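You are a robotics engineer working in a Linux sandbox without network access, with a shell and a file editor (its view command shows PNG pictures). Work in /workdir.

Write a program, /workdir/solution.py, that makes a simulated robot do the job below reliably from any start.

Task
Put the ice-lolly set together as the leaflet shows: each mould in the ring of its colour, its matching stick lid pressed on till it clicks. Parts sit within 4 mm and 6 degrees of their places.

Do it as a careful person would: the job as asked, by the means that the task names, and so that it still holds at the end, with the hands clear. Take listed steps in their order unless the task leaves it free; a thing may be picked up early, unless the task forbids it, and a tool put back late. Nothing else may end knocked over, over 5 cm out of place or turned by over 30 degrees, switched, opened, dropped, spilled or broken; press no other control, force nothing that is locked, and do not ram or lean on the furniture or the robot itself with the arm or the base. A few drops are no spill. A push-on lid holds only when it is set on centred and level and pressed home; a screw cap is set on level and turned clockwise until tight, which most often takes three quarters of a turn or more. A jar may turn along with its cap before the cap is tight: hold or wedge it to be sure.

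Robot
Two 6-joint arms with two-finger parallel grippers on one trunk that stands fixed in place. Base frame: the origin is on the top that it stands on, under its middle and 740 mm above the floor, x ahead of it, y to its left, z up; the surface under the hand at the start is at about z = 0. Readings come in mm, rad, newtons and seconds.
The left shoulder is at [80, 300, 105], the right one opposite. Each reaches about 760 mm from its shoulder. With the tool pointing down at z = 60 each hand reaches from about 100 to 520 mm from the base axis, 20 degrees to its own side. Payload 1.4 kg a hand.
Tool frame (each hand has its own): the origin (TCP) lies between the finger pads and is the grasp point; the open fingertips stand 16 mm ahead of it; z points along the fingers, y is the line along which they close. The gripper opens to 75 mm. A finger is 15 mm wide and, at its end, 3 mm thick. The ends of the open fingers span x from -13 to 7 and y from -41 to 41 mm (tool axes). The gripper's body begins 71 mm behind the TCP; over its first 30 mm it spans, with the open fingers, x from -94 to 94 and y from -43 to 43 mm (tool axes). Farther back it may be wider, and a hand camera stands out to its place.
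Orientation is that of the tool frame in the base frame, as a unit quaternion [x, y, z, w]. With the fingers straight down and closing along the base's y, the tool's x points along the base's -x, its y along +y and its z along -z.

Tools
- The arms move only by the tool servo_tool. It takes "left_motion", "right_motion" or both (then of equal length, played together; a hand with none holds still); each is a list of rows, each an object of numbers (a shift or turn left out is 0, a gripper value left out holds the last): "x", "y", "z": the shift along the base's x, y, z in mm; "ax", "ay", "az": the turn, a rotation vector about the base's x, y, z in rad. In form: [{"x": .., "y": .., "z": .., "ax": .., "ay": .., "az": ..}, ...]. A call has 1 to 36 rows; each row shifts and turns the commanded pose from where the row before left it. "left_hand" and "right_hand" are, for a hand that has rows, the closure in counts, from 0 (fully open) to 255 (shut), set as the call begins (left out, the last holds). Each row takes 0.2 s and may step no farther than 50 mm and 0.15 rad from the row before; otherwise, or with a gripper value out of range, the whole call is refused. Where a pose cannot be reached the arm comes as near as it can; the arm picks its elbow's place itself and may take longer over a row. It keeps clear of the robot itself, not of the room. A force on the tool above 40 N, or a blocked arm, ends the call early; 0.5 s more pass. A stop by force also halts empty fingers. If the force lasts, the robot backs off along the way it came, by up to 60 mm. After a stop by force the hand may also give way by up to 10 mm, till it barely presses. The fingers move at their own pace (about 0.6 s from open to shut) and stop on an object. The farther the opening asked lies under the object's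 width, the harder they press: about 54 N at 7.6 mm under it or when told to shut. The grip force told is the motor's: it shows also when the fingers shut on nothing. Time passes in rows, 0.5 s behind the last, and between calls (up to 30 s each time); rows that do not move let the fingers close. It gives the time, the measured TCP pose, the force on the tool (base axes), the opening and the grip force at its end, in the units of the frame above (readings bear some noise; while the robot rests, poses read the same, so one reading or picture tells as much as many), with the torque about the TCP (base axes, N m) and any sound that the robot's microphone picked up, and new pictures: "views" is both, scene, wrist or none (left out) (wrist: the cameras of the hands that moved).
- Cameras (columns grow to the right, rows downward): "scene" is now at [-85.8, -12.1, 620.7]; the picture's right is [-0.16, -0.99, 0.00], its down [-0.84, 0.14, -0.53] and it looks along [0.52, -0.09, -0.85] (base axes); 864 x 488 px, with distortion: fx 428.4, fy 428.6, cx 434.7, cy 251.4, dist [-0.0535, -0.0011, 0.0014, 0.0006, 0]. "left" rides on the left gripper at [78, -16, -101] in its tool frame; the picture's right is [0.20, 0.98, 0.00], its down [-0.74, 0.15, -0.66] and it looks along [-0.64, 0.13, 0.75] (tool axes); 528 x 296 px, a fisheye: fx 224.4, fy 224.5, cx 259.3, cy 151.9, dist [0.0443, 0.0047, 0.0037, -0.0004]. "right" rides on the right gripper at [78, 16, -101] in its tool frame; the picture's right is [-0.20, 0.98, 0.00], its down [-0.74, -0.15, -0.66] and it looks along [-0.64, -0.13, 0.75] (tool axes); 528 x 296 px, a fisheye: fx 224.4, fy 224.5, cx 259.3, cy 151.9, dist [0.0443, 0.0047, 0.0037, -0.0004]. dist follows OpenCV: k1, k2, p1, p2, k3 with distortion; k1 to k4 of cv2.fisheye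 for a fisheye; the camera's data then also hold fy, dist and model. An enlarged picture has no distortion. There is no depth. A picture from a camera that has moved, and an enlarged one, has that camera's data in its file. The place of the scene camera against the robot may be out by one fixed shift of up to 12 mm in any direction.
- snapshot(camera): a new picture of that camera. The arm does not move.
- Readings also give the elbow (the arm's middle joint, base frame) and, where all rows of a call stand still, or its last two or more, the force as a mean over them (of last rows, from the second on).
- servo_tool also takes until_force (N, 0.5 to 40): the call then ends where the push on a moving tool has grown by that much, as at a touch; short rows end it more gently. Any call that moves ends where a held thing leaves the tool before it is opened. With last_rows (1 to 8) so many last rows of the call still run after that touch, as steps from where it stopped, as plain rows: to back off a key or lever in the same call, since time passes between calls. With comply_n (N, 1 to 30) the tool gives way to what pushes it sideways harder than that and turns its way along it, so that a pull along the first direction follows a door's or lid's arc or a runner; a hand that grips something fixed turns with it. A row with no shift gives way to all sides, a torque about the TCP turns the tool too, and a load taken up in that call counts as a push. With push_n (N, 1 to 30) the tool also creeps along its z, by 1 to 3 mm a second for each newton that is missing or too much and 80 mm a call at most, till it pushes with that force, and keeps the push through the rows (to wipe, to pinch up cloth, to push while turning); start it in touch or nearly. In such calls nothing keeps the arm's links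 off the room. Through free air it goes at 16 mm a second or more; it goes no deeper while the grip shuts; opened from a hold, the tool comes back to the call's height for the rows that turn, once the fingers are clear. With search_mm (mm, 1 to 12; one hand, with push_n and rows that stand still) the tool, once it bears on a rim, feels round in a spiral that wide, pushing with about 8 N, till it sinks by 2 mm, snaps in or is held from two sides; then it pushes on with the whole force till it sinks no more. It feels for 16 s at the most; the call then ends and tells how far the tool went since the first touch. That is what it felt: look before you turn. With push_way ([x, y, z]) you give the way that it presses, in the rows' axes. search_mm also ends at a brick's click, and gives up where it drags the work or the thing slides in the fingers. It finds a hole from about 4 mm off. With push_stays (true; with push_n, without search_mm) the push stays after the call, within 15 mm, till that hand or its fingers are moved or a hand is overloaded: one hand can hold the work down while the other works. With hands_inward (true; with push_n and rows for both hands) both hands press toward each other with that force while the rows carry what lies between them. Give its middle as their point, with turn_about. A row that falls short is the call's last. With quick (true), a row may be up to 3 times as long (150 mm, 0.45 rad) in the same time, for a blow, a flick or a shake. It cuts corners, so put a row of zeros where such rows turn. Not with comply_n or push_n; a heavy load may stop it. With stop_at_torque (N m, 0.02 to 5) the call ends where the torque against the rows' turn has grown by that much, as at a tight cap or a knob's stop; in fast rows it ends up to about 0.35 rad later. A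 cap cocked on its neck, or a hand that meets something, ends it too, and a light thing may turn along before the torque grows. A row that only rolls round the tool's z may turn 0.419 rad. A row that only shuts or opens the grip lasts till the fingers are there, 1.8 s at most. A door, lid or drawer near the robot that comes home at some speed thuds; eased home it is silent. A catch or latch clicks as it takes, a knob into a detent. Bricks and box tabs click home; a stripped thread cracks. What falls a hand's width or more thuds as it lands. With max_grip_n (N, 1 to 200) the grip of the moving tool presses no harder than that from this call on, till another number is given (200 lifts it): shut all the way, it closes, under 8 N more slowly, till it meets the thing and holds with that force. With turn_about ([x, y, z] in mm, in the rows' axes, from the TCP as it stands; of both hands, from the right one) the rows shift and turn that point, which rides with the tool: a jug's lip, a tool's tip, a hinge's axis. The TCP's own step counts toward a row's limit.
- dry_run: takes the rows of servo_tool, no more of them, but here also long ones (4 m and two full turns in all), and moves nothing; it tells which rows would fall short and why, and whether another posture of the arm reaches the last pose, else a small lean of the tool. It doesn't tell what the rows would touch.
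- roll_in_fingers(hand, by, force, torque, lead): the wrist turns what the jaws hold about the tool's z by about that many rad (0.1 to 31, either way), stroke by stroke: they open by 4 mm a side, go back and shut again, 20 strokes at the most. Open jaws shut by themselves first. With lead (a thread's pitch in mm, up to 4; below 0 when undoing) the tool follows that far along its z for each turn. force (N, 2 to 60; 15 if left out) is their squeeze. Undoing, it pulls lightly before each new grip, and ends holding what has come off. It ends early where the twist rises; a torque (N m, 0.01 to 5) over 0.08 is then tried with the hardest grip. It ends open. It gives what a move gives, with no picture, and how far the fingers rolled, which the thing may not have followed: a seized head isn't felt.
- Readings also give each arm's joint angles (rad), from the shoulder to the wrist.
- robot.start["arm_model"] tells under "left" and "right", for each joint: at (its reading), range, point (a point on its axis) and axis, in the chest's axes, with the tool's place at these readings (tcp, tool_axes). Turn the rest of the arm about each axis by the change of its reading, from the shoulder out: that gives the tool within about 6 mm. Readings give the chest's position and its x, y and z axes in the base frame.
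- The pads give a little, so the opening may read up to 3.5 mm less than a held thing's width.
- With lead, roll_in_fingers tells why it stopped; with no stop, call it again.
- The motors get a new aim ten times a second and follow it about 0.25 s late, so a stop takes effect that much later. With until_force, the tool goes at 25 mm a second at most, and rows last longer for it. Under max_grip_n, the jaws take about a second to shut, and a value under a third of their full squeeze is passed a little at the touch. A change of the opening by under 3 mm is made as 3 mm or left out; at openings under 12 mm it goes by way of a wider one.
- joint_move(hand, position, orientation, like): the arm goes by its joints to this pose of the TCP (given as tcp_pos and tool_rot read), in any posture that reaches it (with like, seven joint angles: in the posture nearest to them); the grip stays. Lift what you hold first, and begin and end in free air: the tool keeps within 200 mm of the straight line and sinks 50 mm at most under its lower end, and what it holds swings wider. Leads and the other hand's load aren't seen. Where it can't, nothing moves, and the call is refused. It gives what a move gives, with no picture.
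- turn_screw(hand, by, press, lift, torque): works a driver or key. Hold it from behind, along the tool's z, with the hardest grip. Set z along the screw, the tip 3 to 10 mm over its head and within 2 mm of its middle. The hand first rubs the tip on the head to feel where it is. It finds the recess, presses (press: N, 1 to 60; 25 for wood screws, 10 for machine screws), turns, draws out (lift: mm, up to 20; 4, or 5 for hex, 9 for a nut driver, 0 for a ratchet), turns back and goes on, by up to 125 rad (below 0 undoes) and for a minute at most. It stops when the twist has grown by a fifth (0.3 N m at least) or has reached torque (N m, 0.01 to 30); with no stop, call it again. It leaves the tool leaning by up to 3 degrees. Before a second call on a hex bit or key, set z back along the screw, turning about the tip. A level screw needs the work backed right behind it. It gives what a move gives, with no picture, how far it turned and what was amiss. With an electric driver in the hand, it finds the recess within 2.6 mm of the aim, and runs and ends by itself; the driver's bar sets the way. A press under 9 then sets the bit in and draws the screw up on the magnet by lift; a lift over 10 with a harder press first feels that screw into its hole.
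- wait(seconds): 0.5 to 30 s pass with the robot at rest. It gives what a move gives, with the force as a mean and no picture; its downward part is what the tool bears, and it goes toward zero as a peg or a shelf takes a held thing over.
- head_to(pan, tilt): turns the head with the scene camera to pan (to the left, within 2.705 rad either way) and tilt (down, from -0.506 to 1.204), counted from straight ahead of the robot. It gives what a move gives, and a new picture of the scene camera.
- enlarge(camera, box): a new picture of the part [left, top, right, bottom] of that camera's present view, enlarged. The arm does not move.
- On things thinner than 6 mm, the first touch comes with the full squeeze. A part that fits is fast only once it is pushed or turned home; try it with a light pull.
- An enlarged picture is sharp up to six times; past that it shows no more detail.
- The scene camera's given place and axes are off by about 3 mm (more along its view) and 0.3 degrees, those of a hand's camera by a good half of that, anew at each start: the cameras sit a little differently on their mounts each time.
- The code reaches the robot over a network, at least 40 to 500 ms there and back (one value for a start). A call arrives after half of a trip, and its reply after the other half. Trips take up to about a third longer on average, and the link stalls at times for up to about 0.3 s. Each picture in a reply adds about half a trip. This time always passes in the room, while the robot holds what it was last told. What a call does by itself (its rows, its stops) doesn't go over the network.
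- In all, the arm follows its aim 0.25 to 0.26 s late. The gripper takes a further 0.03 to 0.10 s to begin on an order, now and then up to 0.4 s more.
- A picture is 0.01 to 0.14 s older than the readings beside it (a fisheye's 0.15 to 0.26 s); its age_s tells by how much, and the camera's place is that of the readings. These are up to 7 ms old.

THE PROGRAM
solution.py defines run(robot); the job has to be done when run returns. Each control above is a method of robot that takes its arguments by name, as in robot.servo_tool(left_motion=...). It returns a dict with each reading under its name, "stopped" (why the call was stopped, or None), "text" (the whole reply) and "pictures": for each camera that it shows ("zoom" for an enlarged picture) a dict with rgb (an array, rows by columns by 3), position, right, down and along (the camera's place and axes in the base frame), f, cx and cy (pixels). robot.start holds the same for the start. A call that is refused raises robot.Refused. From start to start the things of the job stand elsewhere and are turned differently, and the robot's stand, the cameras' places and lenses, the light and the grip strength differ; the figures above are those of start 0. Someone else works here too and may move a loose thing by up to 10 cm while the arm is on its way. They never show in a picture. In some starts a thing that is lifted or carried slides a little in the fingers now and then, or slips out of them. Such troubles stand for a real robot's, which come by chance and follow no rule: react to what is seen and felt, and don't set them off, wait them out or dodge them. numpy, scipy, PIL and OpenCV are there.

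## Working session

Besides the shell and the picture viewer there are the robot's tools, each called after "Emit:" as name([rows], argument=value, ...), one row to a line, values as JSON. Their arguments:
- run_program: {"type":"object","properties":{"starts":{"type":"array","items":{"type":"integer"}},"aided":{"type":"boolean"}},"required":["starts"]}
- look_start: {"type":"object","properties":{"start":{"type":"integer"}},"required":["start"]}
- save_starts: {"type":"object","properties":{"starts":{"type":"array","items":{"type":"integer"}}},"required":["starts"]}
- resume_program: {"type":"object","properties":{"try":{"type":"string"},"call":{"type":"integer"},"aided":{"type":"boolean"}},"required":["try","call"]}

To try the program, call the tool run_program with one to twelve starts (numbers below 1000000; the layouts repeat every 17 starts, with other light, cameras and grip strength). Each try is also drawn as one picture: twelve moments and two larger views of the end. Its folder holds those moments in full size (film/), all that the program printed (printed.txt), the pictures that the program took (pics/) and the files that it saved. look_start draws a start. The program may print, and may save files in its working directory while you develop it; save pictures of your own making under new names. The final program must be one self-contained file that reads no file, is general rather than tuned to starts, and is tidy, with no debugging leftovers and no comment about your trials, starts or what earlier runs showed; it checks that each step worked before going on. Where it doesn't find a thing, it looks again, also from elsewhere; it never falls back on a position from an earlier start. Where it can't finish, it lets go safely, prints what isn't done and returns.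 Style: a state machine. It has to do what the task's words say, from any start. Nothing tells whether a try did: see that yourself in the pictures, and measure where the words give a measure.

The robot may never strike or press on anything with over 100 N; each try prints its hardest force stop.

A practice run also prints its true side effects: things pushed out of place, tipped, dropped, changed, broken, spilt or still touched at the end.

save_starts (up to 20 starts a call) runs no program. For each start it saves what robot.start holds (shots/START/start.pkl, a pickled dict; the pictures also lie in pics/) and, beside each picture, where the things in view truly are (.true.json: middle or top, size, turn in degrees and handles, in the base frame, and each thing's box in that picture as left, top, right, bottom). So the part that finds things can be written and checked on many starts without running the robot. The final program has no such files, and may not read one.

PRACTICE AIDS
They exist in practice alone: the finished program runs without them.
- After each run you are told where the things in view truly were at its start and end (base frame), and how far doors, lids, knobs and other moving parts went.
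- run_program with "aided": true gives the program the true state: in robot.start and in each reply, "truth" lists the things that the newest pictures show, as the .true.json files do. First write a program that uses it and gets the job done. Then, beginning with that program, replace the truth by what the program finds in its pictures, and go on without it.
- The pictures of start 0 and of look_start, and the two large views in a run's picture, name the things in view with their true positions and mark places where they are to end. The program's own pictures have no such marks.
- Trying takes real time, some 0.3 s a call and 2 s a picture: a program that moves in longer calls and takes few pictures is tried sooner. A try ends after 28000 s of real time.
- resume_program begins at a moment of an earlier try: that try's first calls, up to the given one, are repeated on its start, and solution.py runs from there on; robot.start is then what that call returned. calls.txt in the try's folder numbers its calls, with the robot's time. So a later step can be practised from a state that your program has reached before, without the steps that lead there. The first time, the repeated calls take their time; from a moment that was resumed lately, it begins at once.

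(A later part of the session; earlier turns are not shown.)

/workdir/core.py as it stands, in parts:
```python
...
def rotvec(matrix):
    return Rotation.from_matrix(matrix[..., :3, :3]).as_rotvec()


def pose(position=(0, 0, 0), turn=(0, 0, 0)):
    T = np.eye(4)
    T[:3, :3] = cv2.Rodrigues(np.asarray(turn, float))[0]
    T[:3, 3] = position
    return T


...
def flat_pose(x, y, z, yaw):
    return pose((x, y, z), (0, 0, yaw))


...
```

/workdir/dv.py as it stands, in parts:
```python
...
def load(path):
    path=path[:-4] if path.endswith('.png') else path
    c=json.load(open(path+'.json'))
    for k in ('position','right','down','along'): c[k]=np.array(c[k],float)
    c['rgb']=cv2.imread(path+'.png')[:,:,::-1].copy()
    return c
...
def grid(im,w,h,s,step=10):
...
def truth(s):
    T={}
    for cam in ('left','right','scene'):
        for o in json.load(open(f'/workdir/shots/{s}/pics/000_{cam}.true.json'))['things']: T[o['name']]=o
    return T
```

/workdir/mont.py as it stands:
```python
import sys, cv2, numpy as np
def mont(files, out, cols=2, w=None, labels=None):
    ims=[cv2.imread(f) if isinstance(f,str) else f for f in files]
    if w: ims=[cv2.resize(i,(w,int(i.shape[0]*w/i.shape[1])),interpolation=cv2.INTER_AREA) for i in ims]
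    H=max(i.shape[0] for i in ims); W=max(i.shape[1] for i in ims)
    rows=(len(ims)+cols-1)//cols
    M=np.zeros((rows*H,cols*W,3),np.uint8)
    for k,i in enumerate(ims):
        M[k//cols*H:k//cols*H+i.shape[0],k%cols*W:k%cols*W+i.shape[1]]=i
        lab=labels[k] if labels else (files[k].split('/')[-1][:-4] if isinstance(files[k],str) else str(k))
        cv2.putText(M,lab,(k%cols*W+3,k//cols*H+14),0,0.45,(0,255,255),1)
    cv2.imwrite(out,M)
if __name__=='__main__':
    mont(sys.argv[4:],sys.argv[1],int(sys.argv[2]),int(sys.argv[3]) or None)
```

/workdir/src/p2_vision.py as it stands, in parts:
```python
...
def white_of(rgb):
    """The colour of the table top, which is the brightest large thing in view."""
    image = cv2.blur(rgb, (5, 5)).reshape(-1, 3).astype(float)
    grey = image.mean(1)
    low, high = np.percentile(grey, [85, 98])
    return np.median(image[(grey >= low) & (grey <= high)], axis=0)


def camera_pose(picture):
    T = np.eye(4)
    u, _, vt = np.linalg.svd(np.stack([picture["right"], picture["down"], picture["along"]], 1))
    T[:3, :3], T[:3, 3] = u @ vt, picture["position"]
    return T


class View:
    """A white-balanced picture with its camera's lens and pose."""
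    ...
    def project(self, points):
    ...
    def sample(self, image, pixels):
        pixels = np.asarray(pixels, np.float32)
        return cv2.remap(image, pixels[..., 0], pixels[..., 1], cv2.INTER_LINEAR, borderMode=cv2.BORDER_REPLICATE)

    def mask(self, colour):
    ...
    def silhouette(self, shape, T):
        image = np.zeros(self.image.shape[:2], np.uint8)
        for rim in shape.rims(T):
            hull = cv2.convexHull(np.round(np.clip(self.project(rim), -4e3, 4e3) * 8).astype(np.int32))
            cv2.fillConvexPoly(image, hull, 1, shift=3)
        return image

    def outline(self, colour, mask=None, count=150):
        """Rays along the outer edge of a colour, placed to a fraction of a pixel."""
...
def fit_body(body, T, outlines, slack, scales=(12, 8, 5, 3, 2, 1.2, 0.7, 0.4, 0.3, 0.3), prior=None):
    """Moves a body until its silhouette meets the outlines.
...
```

```bash
cd /workdir && cat v/truth.txt | head -120; cat > sv.py <<'EOF'
import pickle,glob,sys
sys.path.insert(0,'/workdir')
from core import *
def survey(s):
    f=glob.glob(f'/workdir/runs/00[67]_start{s}/survey.pkl')[0]
    return pickle.load(open(f,'rb'))
EOF
python3 -c "
from sv import *
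for s in range(17):
    st,r,m=survey(s)
    print(s,m['rgb'].shape,m['f'],m['position'])
    cv2.imwrite(f'v/mos{s}.png',m['rgb'][:,:,::-1])
"
```

```text
--- 0
   steel lolly stand [353, -59, 34] 92.0 0 [240.0, 156.0, 68.0]
   white rack plate [246, -367, 25] -111.0 0 [236.0, 152.0, 34.0]
   green lolly mould [490, 233, 51] -99.0 0 
   purple lolly mould [415, 225, 51] -90.0 0 
   orange lolly mould [503, 124, 51] 50.0 0 
   yellow lolly mould [131, 140, 19] 90.0 86 
   red lolly mould [245, 219, 51] 163.0 0 
   blue lolly mould [498, 307, 51] -89.0 0 
   blue stick lid [526, -132, 24] -152.0 112 
   yellow stick lid [555, -363, 24] -26.0 113 
   red stick lid [441, -552, 24] -120.0 112 
   orange stick lid [414, -301, 56] -85.0 0 
   green stick lid [421, -381, 56] -85.0 0 
   purple stick lid [429, -460, 56] -85.0 0 
   left mould board [375, 225, 22] -90.0 0 [280.0, 310.0, 44.0]
   small teal t-shirt [369, 449, 43] None None None
--- 1
   steel lolly stand [345, -80, 34] -90.0 0 [240.0, 156.0, 68.0]
   white rack plate [214, -420, 25] 96.0 5 [236.0, 152.0, 34.0]
   green lolly mould [313, 87, 51] -12.0 0 
   purple lolly mould [415, 225, 51] -90.0 0 
   orange lolly mould [415, 145, 51] -90.0 0 
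   yellow lolly mould [266, 187, 51] 157.0 0 
   red lolly mould [330, 225, 51] -90.0 0 
   blue lolly mould [497, 242, 51] 142.0 0 
   blue stick lid [524, -21, 24] 42.0 112 
   yellow stick lid [560, -406, 24] -38.0 112 
   red stick lid [497, -465, 56] -90.0 0 
   orange stick lid [550, -159, 24] -52.0 112 
   green stick lid [423, -470, 30] 162.0 90 
   purple stick lid [553, -535, 24] -2.0 112 
   left mould board [375, 225, 22] -90.0 0 [280.0, 310.0, 44.0]
   small teal t-shirt [369, 449, 43] None None None
--- 2
   steel lolly stand [299, -79, 34] 76.0 0 [240.0, 156.0, 68.0]
   white rack plate [255, -432, 25] 83.0 0 [236.0, 152.0, 34.0]
   green lolly mould [528, 210, 51] -115.0 0 
   purple lolly mould [415, 225, 51] -90.0 0 
   orange lolly mould [511, 135, 51] -95.0 0 
   yellow lolly mould [266, 303, 51] 177.0 0 
   red lolly mould [245, 218, 51] 81.0 0 
   blue lolly mould [330, 145, 51] -90.0 0 
   blue stick lid [554, -152, 17] -128.0 71 
   yellow stick lid [494, -377, 56] -90.0 0 
   red stick lid [552, -438, 24] -24.0 112 
   orange stick lid [488, -110, 24] -173.0 113 
   green stick lid [419, -378, 56] -90.0 0 
   purple stick lid [467, -536, 24] -24.0 113 
   left mould board [375, 225, 22] -90.0 0 [280.0, 310.0, 44.0]
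   small teal t-shirt [369, 449, 43] None None None
--- 3
   steel lolly stand [351, -1, 34] 169.0 0 [240.0, 156.0, 68.0]
   white rack plate [204, -303, 25] -90.0 0 [236.0, 152.0, 34.0]
   green lolly mould [451, 339, 51] -43.0 0 
   purple lolly mould [456, 230, 51] 78.0 0 
   orange lolly mould [419, 161, 51] -140.0 0 
   yellow lolly mould [189, 376, 51] 124.0 0 
   red lolly mould [175, 234, 51] -69.0 0 
   blue lolly mould [280, 195, 51] -90.0 0 
   blue stick lid [445, -156, 24] 114.0 112 
   yellow stick lid [573, -418, 24] -109.0 112 
   red stick lid [404, -399, 56] -100.0 0 
   orange stick lid [357, -229, 56] -100.0 0 
   green stick lid [343, -308, 56] -100.0 0 
   purple stick lid [330, -386, 56] -100.0 0 
   right mould board [297, -300, 32] -100.0 0 [280.0, 310.0, 64.0]
   left mould board [325, 275, 22] -90.0 0 [280.0, 310.0, 44.0]
--- 4
   steel lolly stand [376, -162, 34] -145.0 0 [240.0, 156.0, 68.0]
   white rack plate [249, -478, 25] 110.0 0 [236.0, 152.0, 34.0]
   green lolly mould [415, 205, 51] -90.0 0 
   purple lolly mould [488, 108, 51] -165.0 0 
   orange lolly mould [415, 45, 51] -90.0 0 
   yellow lolly mould [330, 205, 51] -90.0 0 
   red lolly mould [244, 202, 51] -163.0 0 
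   blue lolly mould [495, 181, 51] 52.0 0 
   blue stick lid [545, -233, 24] -82.0 113 
   yellow stick lid [580, -459, 17] 73.0 71 
   red stick lid [497, -565, 56] -90.0 0 
   orange stick lid [422, -405, 56] -90.0 0 
   green stick lid [422, -485, 56] -90.0 0 
   purple stick lid [422, -565, 56] -90.0 0 
   small teal t-shirt [366, 349, 42] None None None
   washing basket [355, 355, 45] 180.0 0 [300.0, 146.0, 90.0]
--- 5
   steel lolly stand [373, -196, 34] 173.0 0 [240.0, 156.0, 68.0]
   white rack plate [242, -512, 25] 167.0 0 [236.0, 152.0, 34.0]
   green lolly mould [415, 205, 51] -90.0 0 
   purple lolly mould [415, 125, 51] -90.0 0 
   orange lolly mould [428, -88, 23] -16.0 74 
   yellow lolly mould [238, 176, 51] -16.0 0 
   red lolly mould [206, 91, 43] 131.0 0 
   blue lolly mould [481, 103, 51] -148.0 0 
   blue stick lid [497, -405, 56] -90.0 0 
   yellow stick lid [497, -485, 56] -90.0 0 
   red stick lid [545, -653, 24] -96.0 112 
   orange stick lid [514, -221, 17] -157.0 71 
   green stick lid [422, -485, 56] -90.0 0 
   purple stick lid [414, -651, 24] -130.0 112 
   small teal t-shirt [369, 349, 42] None None None
   washing basket [355, 355, 45] 180.0 0 [300.0, 146.0, 90.0]
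--- 6
   steel lolly stand [329, 45, 34] -26.0 0 [240.0, 156.0, 68.0]
   white rack plate [269, -388, 25] -80.0 0 [236.0, 152.0, 34.0]
   green lolly mould [483, 336, 51] -59.0 0 
   purple lolly mould [415, 325, 51] -90.0 0 
   orange lolly mould [515, 208, 51] 155.0 0 
   yellow lolly mould [257, 266, 51] 123.0 0 
   red lolly mould [265, 419, 51] -145.0 0 
   blue lolly mould [330, 245, 51] -90.0 0 
   blue stick lid [555, -106, 24] 81.0 112 
   yellow stick lid [482, -294, 56] -91.0 0 
   red stick lid [414, -521, 24] 132.0 112 
   orange stick lid [517, 31, 24] 2.0 113 
   green stick lid [407, -293, 56] -91.0 0 
   purple stick lid [404, -487, 24] -109.0 112 
   right mould board [360, -292, 32] -91.0 0 [280.0, 310.0, 64.0]
   left mould board [375, 325, 22] -90.0 0 [280.0, 310.0, 44.0]
--- 7
0 (1382, 2454, 3) 1099.7 [-82.5  -9.4 623.8]
1 (1386, 2464, 3) 980.5 [-82.4  -9.5 624. ]
2 (1391, 2473, 3) 922.6 [-82.2  -9.5 624.1]
3 (1386, 2464, 3) 973.5 [-82.3  -9.4 624.1]
4 (1386, 2464, 3) 978.6 [-82.4  -9.4 623.9]
5 (1391, 2472, 3) 925.1 [-82.4  -9.3 623.9]
6 (1381, 2451, 3) 1190.9 [-82.2  -9.4 624.1]
7 (1384, 2459, 3) 1008.9 [-82.2  -9.5 624.1]
8 (1384, 2459, 3) 1015.5 [-82.3  -9.5 623.9]
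9 (1396, 2483, 3) 882.1 [-82.4  -9.5 623.9]
10 (1381, 2451, 3) 1170.1 [-82.3  -9.3 624. ]
11 (1385, 2460, 3) 1017.0 [-82.4  -9.4 623.9]
12 (1393, 2477, 3) 906.2 [-82.2  -9.6 624.1]
13 (1386, 2464, 3) 980.5 [-82.4  -9.3 623.9]
14 (1386, 2462, 3) 992.6 [-82.3  -9.3 623.9]
15 (1396, 2483, 3) 882.6 [-82.3  -9.5 623.9]
16 (1380, 2451, 3) 1129.6 [-82.3  -9.4 623.9]
```

View /workdir/v/mos0.png

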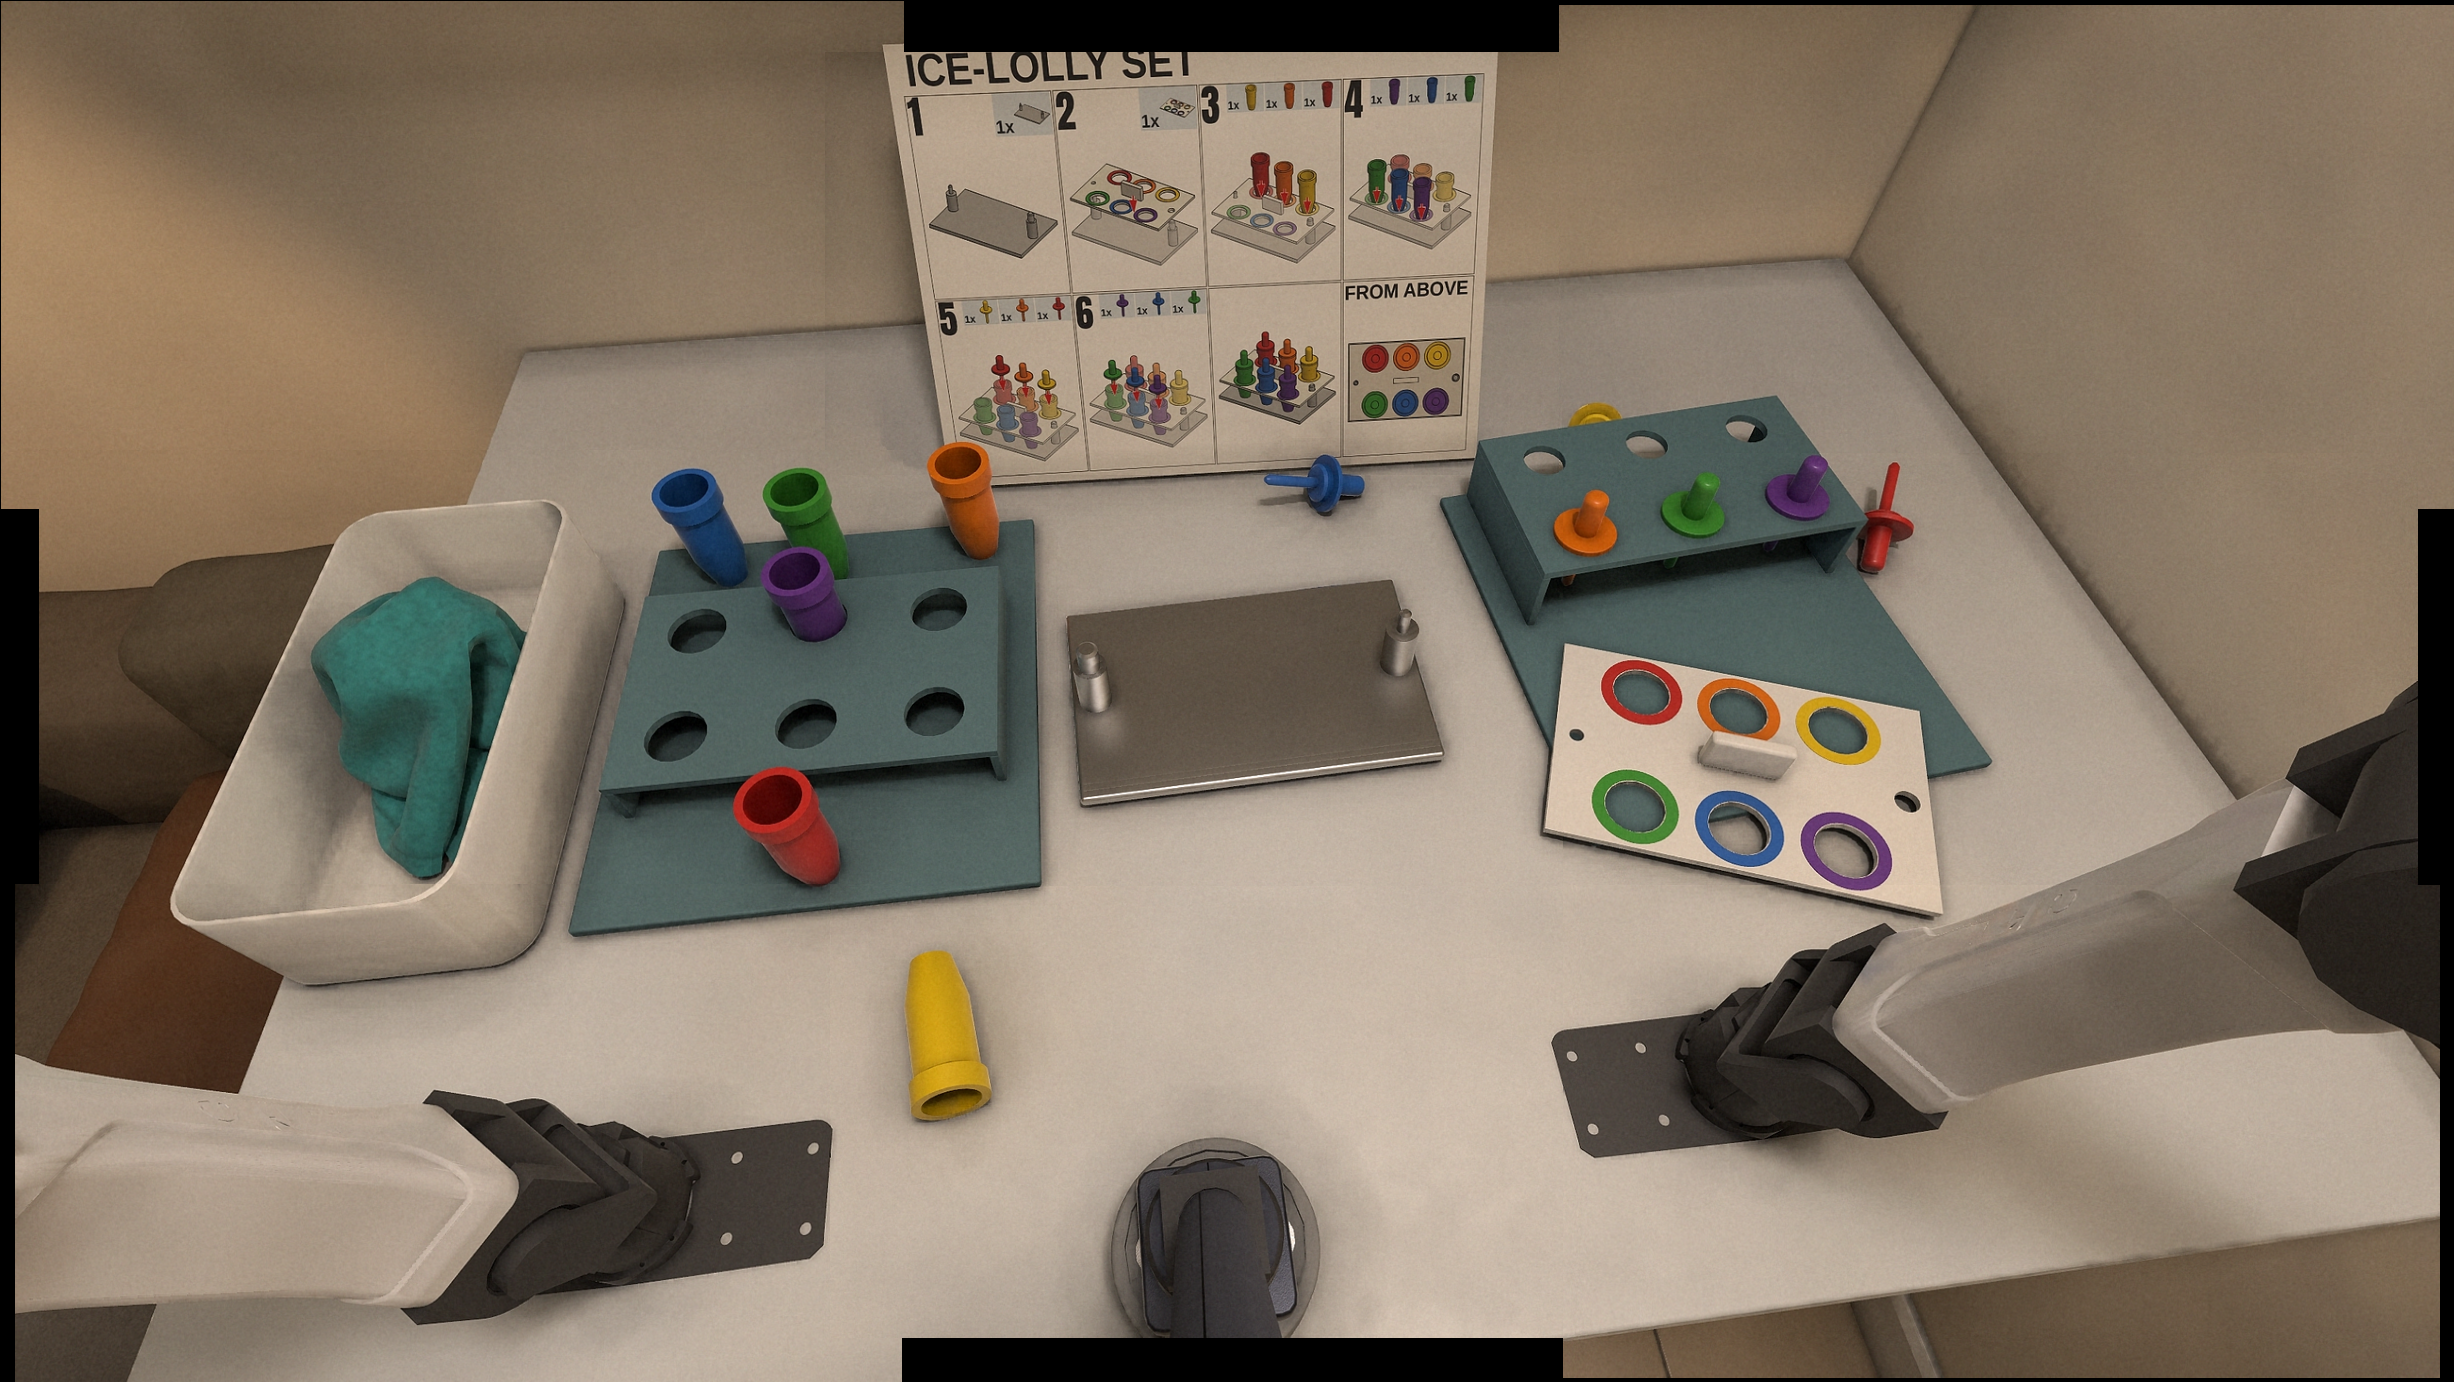

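```bash
cd /workdir && python3 - <<'EOF'
import re
from dv import *
for s in range(7,17):
    T=truth(s)
    print('---',s, '; '.join(f"{k.replace('lolly ','').replace('stick ','').split()[0][:3]}{k.split()[-1][:2]} {[round(x) for x in (o.get('middle') or o.get('top'))]}" for k,o in T.items() if 'lolly' in k or 'lid' in k or 'plate' in k))
EOF
python3 -c "
import json
print(json.dumps(json.load(open('/workdir/shots/0/pics/000_scene.true.json'))['things'][0:3]))"
```

```text
[{"name": "steel lolly stand", "centre": [353.0, -59.0, 34.0], "size": [240.0, 156.0, 68.0], "yaw": 92.0, "tilt": 0, "foot_top_z": [0.0, 68.0], "box": [354, 177, 504, 269]}, {"name": "white rack plate", "centre": [246.0, -367.0, 25.0], "size": [236.0, 152.0, 34.0], "yaw": -111.0, "tilt": 0, "foot_top_z": [8.0, 42.0], "box": [542, 200, 684, 290]}, {"name": "green lolly mould", "centre": [490.0, 233.0, 51.0], "size": [42.0, 42.0, 85.0], "yaw": -99.0, "tilt": 0, "foot_top_z": [8.0, 93.0], "box": [233, 141, 269, 184]}]Traceback (most recent call last):
  File "<stdin>", line 5, in <module>
  File "<stdin>", line 5, in <genexpr>
TypeError: 'NoneType' object is not iterable
```

```bash
cd /workdir && python3 - <<'EOF'
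from sv import *
from mont import mont
from dv import truth
ims=[]
for s in range(17):
    st,r,m=survey(s)
    v=View(m,white_of(m['rgb']),camera_pose(m))
    f=m['f']; cx,cy=m['cx'],m['cy']
    x0,x1=int(cx-0.92*f),int(cx+0.88*f); y0,y1=int(cy-0.50*f),int(cy+0.40*f)
    im=np.clip(v.image[max(y0,0):y1,max(x0,0):x1]*210,0,255).astype(np.uint8)[:,:,::-1]
    ims.append(cv2.resize(im,(900,450),interpolation=cv2.INTER_AREA))
mont(ims[1:9],'v/m1.png',2,None,[str(i) for i in range(1,9)])
mont(ims[9:],'v/m2.png',2,None,[str(i) for i in range(9,17)])
for s in range(7,17):
    T=truth(s)
    print('---',s, '; '.join(f"{k.split()[0][:3]}{k.split()[-1][:2]} {[round(x) for x in o['centre']]} {o['yaw']:.0f}/{o['tilt']}" for k,o in T.items() if 'lolly' in k or 'lid' in k or 'plate' in k or 'board' in k))
EOF
```

```text
--- 7 stest [295, 58, 34] -11/0; whipl [278, -221, 25] -174/0; gremo [497, 408, 51] -141/0; purmo [485, 296, 51] -28/0; oramo [504, 50, 43] 59/0; yelmo [240, 381, 51] 180/0; redmo [246, 281, 51] -113/0; blumo [330, 245, 51] -90/0; bluli [463, -30, 24] -107/112; yelli [476, -446, 24] -8/112; redli [318, -420, 32] -128/126; orali [439, -208, 56] -89/0; greli [440, -288, 56] -89/0; purli [606, -534, 24] 64/112; lefbo [375, 325, 22] -90/0; rigbo [393, -288, 32] -89/0
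--- 8 stest [361, 7, 34] 179/0; whipl [265, -237, 25] -93/0; gremo [415, 405, 51] -90/0; purmo [511, 402, 51] 68/0; oramo [395, 186, 51] -150/0; yelmo [330, 405, 51] -90/0; redmo [258, 380, 51] 118/0; blumo [619, 269, 18] -100/86; bluli [543, -129, 24] -30/112; yelli [497, -285, 56] -90/0; redli [376, -439, 24] -102/113; orali [450, -129, 24] 52/112; greli [494, -485, 24] -83/112; purli [422, -365, 56] -90/0; lefbo [375, 325, 22] -90/0; rigbo [375, -285, 32] -90/0
--- 9 stest [303, -173, 34] -151/0; whipl [226, -482, 25] -87/0; gremo [447, 206, 51] 13/0; purmo [499, 131, 51] 0/0; oramo [483, 19, 51] 164/0; yelmo [217, 218, 51] 111/0; redmo [209, 74, 51] -18/0; blumo [301, 40, 51] -90/0; bluli [471, -386, 56] -79/0; yelli [517, -624, 23] 0/99; redli [501, -543, 56] -79/0; orali [352, -418, 32] -98/112; greli [412, -478, 56] -79/0; purli [324, -690, 24] -30/112
--- 10 stest [381, -77, 34] -90/0; whipl [293, -456, 25] 95/0; gremo [510, 287, 51] 130/0; purmo [418, 208, 51] -91/0; oramo [517, 84, 51] 88/0; yelmo [228, 231, 51] 62/0; redmo [202, 157, 43] -93/0; blumo [625, 216, 18] -100/86; bluli [484, -303, 56] -82/0; yelli [496, -382, 56] -82/0; redli [491, -595, 24] -5/112; orali [413, -217, 24] 75/112; greli [421, -393, 56] -82/0; purli [507, -635, 24] 158/112; lefbo [378, 209, 22] -91/0
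--- 11 stest [242, -74, 34] -75/0; whipl [244, -461, 25] 92/0; gremo [473, 265, 51] 66/0; purmo [462, 153, 51] 137/0; oramo [383, 18, 19] 158/86; yelmo [173, 278, 51] 92/0; redmo [178, 201, 51] 129/0; blumo [280, 145, 51] -90/0; bluli [458, -150, 24] 158/112; yelli [499, -639, 24] -79/112; redli [443, -446, 56] -90/0; orali [321, -273, 32] -21/112; greli [367, -366, 56] -90/0; purli [368, -446, 56] -90/0; lefbo [325, 225, 22] -90/0
--- 12 stest [345, -80, 34] -90/0; whipl [256, -379, 25] 84/0; gremo [415, 305, 51] -90/0; purmo [518, 199, 51] 50/0; oramo [492, 67, 43] 174/0; yelmo [269, 308, 51] 119/0; redmo [265, 199, 51] -87/0; blumo [330, 145, 51] -90/0; bluli [437, -198, 24] 158/112; yelli [255, -610, 24] -100/112; redli [704, -522, 24] -65/112; orali [490, -110, 24] -109/113; greli [384, -629, 24] 145/112; purli [422, -465, 56] -90/0; lefbo [375, 225, 22] -90/0; rigbo [375, -385, 32] -90/0
--- 13 stest [326, 43, 34] 178/0; whipl [235, -321, 25] -99/0; gremo [468, 426, 51] 84/0; purmo [489, 337, 51] -72/0; oramo [499, 78, 43] -37/0; yelmo [276, 425, 51] 176/0; redmo [254, 342, 51] -24/0; blumo [315, 136, 25] 127/70; bluli [498, -104, 24] -131/112; yelli [418, -324, 32] -131/112; redli [493, -397, 56] -94/0; orali [374, -185, 32] 92/126; greli [357, -392, 32] -71/112; purli [418, -392, 56] -94/0; rigbo [377, -309, 32] -94/0; lefbo [375, 325, 22] -90/0
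--- 14 stest [270, -52, 34] -87/0; whipl [222, -385, 25] 99/0; gremo [469, 308, 51] -39/0; purmo [458, 386, 51] -33/0; oramo [476, 109, 43] -160/0; yelmo [217, 326, 51] -152/0; redmo [218, 243, 51] -179/0; blumo [427, 241, 51] -12/0; bluli [450, 40, 24] 53/112; yelli [476, -578, 24] 148/112; redli [369, -540, 24] -107/112; orali [444, -160, 24] -161/112; greli [372, -335, 56] -90/0; purli [372, -415, 56] -90/0; lefbo [325, 275, 22] -90/0; rigbo [325, -335, 32] -90/0
--- 15 stest [316, 36, 34] 0/0; whipl [295, -268, 25] -85/0; gremo [476, 373, 51] 78/0; purmo [415, 325, 51] -90/0; oramo [385, 133, 24] 20/72; yelmo [270, 432, 51] 145/0; redmo [248, 349, 51] 66/0; blumo [478, 264, 51] -86/0; bluli [492, -16, 24] 119/112; yelli [492, -251, 56] -85/0; redli [565, -367, 24] -6/112; orali [410, -178, 56] -85/0; greli [417, -258, 56] -85/0; purli [424, -337, 56] -85/0; rigbo [370, -262, 32] -85/0; lefbo [375, 325, 22] -90/0
--- 16 stest [381, 9, 34] 158/0; whipl [246, -279, 25] 177/0; gremo [524, 263, 51] -9/0; purmo [516, 344, 51] 136/0; oramo [474, 191, 51] 89/0; yelmo [280, 404, 51] -162/0; redmo [235, 293, 51] -70/0; blumo [324, 231, 51] -95/0; bluli [497, -205, 56] -90/0; yelli [497, -285, 56] -90/0; redli [559, -394, 24] -3/112; orali [373, -159, 32] -141/112; greli [390, -373, 32] -27/112; purli [474, -445, 24] -37/113; rigbo [375, -285, 32] -90/0; lefbo [375, 307, 22] -95/0
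```

View /workdir/v/m1.png

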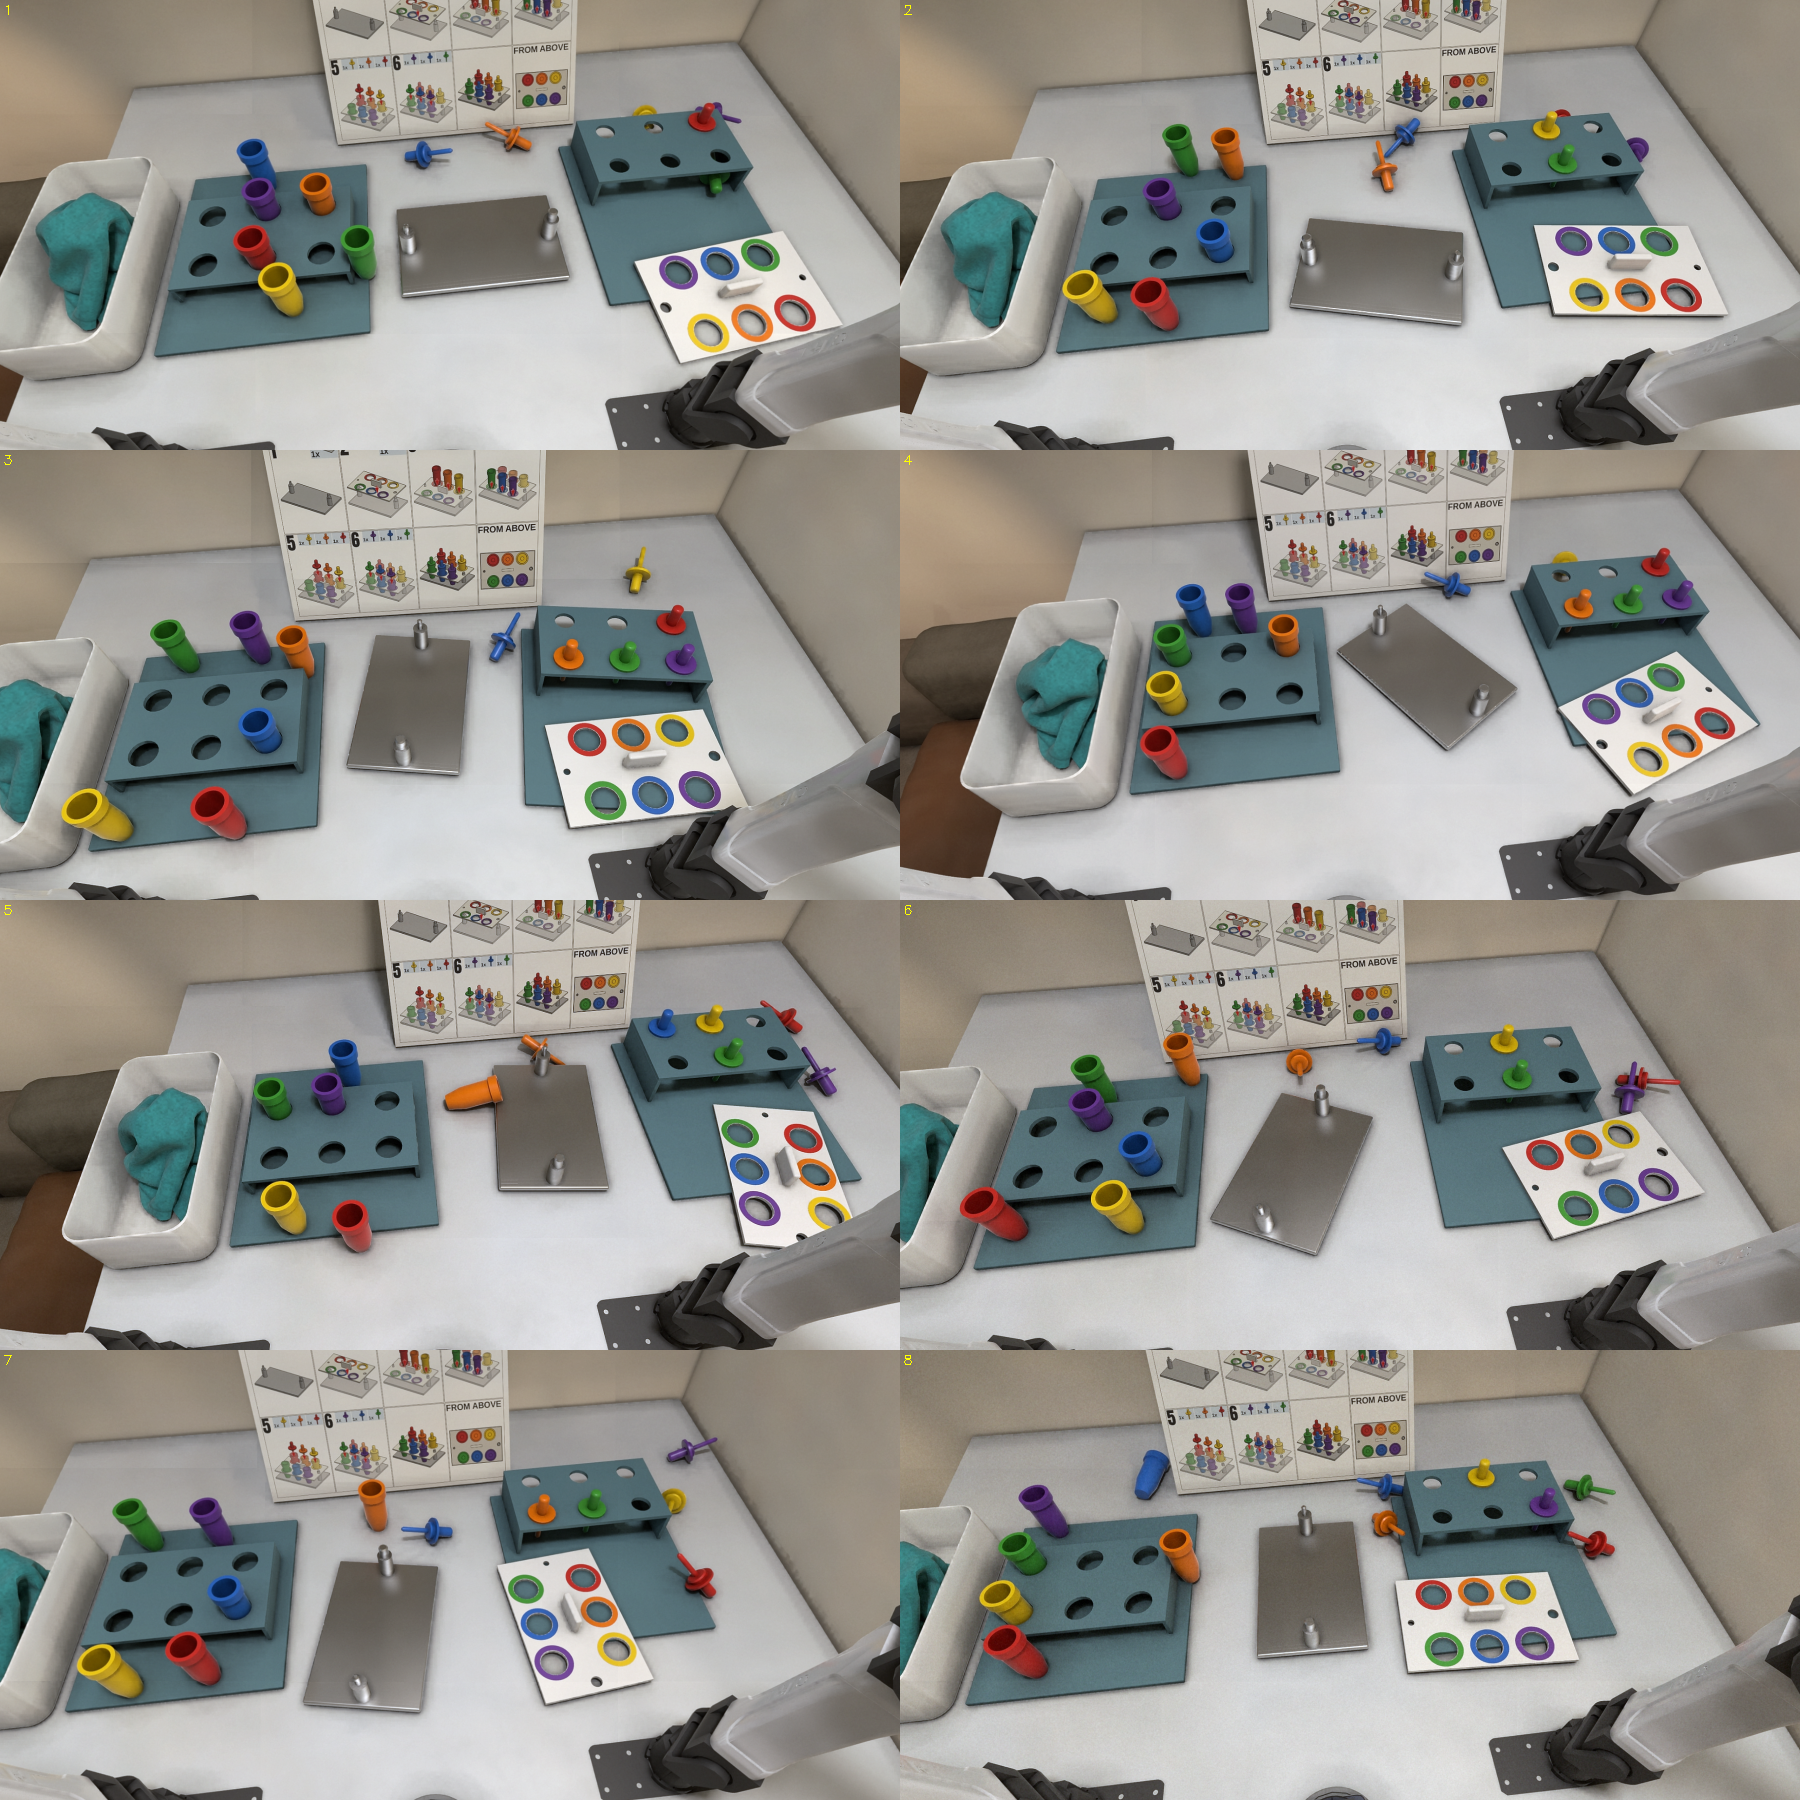

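View /workdir/v/m2.png

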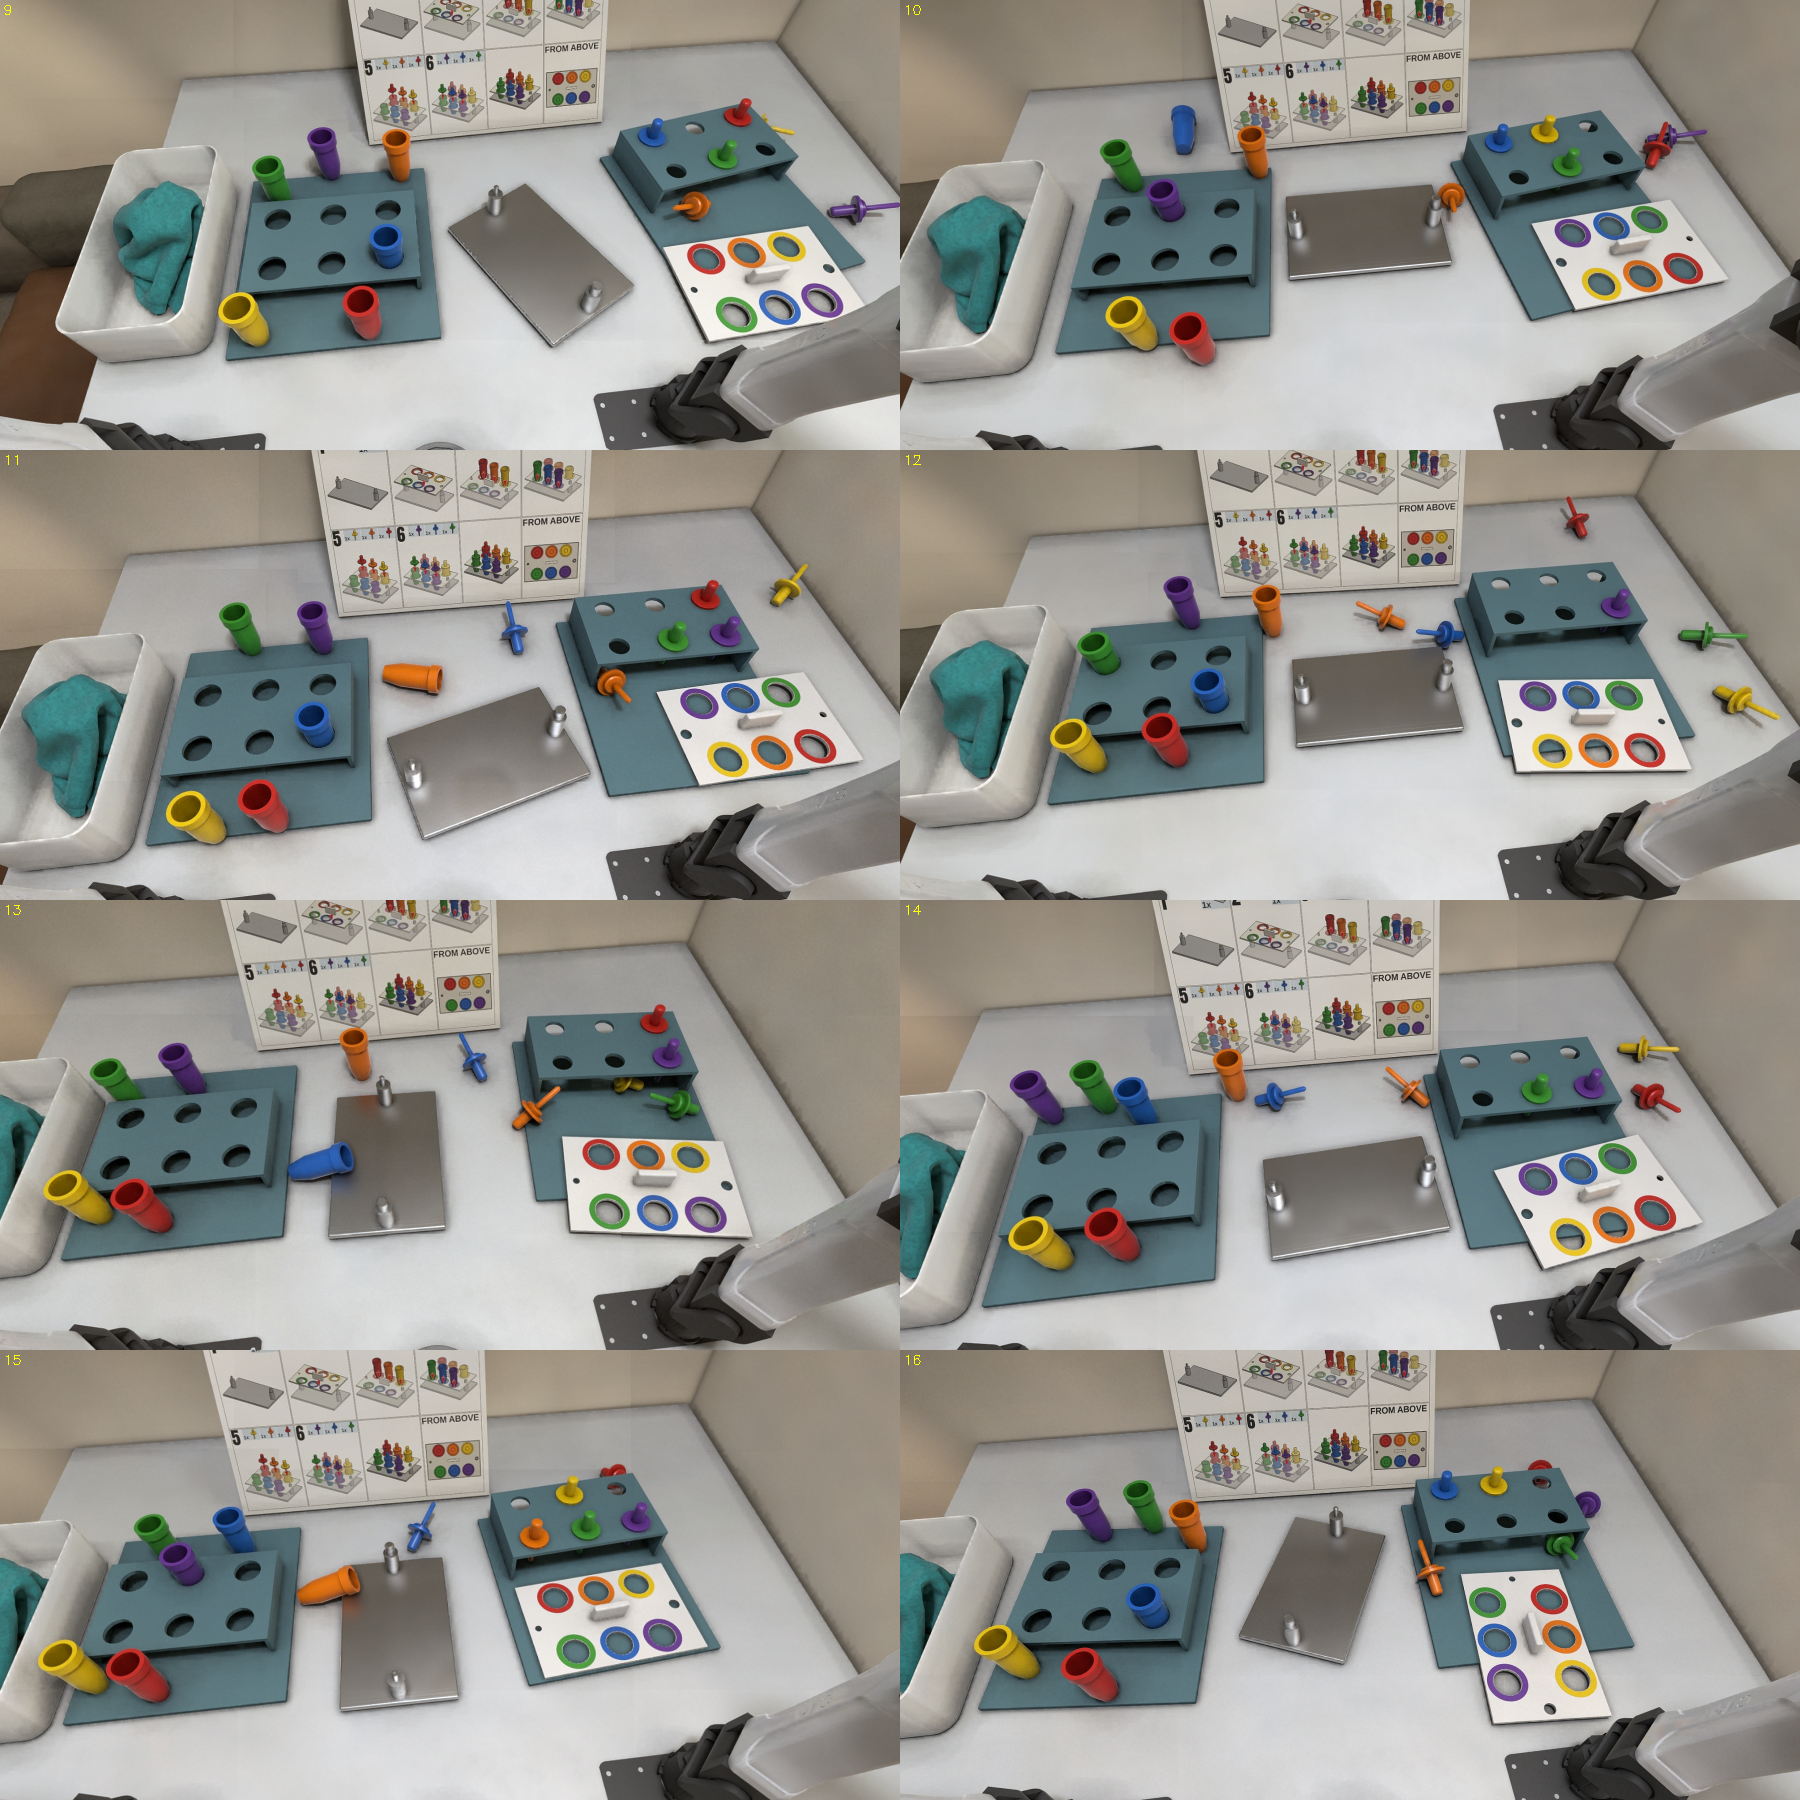

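```bash
cd /workdir && cat >> sv.py <<'EOF'
from dv import truth
np.set_printoptions(precision=2,suppress=True,linewidth=160)
def true_body(s):
    T=truth(s); body=[]
    p=T['white rack plate']
    if p['tilt']==0:
        P=flat_pose(p['centre'][0],p['centre'][1],14,rad(p['yaw']))
        body+=[(c,sh,P@l) for c,sh,l in PLATE_RINGS]
    for c in COLOURS:
        o=T.get(c+' lolly mould')
        if o and o['tilt']==0: body.append((c,MOULD,pose((o['centre'][0],o['centre'][1],85 if o['centre'][2]<46 else 93))))
        o=T.get(c+' stick lid')
        if o and o['tilt']==0: body.append((c,LID,pose((o['centre'][0],o['centre'][1],64))))
    return body
def true_view(s):
    st,r,m=survey(s)
    v=View(m,white_of(m['rgb']),camera_pose(m))
    body=true_body(s); outl={}
    for c in COLOURS:
        near=sum([v.silhouette(sh,T) for cc,sh,T in body if cc==c],np.zeros(v.image.shape[:2],np.uint8))
        near=cv2.dilate(near,np.ones((51,51),np.uint8))>0
        outl[c]=v.outline(c,(v.mask(c)*near).astype(np.uint8),400)
    C=v.T[:3,3].copy()
    f=fit_body([(c,sh,pose(-C)@T) for c,sh,T in body],pose(C),outl,np.r_[15,15,15,.01,.01,.01],scales=(15,12,8,5,3,2,1.2,.7,.5,.5))
    D=f.T@pose(-C)
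    T0=v.T; v.T=inv(D)@v.T
    return v,f,np.r_[v.T[:3,3]-C,np.degrees(rotvec(v.T@inv(T0)))]
def rectify(v,o,ex,ey,w,h,s):
    X,Y=np.meshgrid((np.arange(int(w*s))+.5)/s-w/2,(np.arange(int(h*s))+.5)/s-h/2)
    uv=v.project(np.array(o)+X[...,None]*np.array(ex)-Y[...,None]*np.array(ey))
    return np.clip(v.sample(v.image,uv)*210,0,255).astype(np.uint8)
EOF
python3 - <<'EOF'
from sv import *
cams={}
for s in range(17):
    v,f,d=true_view(s); cams[s]=v.T
    print(s,d,f.count,round(f.share,2))
pickle.dump(cams,open('cams.pkl','wb'))
EOF
```

```text
0 [-5.25  8.8  -3.15 -0.07 -0.03  0.15] 2714 0.79
1 [ 1.79  6.6  -4.65  0.27 -0.02  0.03] 1053 0.66
2 [-6.96  1.54  2.42  0.27 -0.06  0.33] 2375 0.85
3 [  3.55 -10.23   0.56  -0.1    0.07   0.23] 2865 0.81
4 [-1.43  3.64 -0.76 -0.03  0.2   0.1 ] 2648 0.8
5 [ 1.38 -4.1   2.52  0.31  0.13  0.33] 2142 0.77
6 [ 8.46  8.16 -3.49  0.02 -0.11  0.32] 2516 0.75
7 [-10.09  -6.14  -0.09  -0.09  -0.26   0.01] 2535 0.8
8 [-11.6   -1.89   0.08  -0.29   0.18  -0.1 ] 2268 0.79
9 [-6.88  2.03 -3.97 -0.43 -0.08  0.21] 2304 0.81
10 [ 0.93 -5.04 -2.63 -0.1  -0.41  0.2 ] 2812 0.82
11 [ 6.66  8.64 -2.84  0.07  0.11  0.11] 2531 0.81
12 [-0.51  1.42 -4.67 -0.15  0.    0.34] 2194 0.84
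13 [-1.5  -6.44 -9.01  0.09  0.12 -0.05] 2360 0.81
14 [ 9.91 -8.87 -4.36 -0.17  0.1  -0.32] 2624 0.81
15 [11.93 -1.51 -4.38 -0.05 -0.41  0.2 ] 2268 0.81
16 [ 9.78  5.38 -2.91  0.12  0.13  0.05] 2909 0.81
```

```bash
cd /workdir && cat >> sv.py <<'EOF'
def tv(s):
    st,r,m=survey(s)
    return View(m,white_of(m['rgb']),pickle.load(open('/workdir/cams.pkl','rb'))[s])
EOF
python3 - <<'EOF'
from sv import *
from dv import grid,save
from mont import mont
v=tv(8)
ims=[]
for o,z in (((375,325),44),((375,-285),64),((375,325),8),((375,-285),8)):
    im=rectify(v,(o[0],o[1],z),(0,-1,0),(1,0,0),340,380,2.3)
    ims.append(grid(im,340,380,2.3,20)[:,:,::-1])
mont(ims,'v/a.png',2)
EOF
```

```text
(no output)
```

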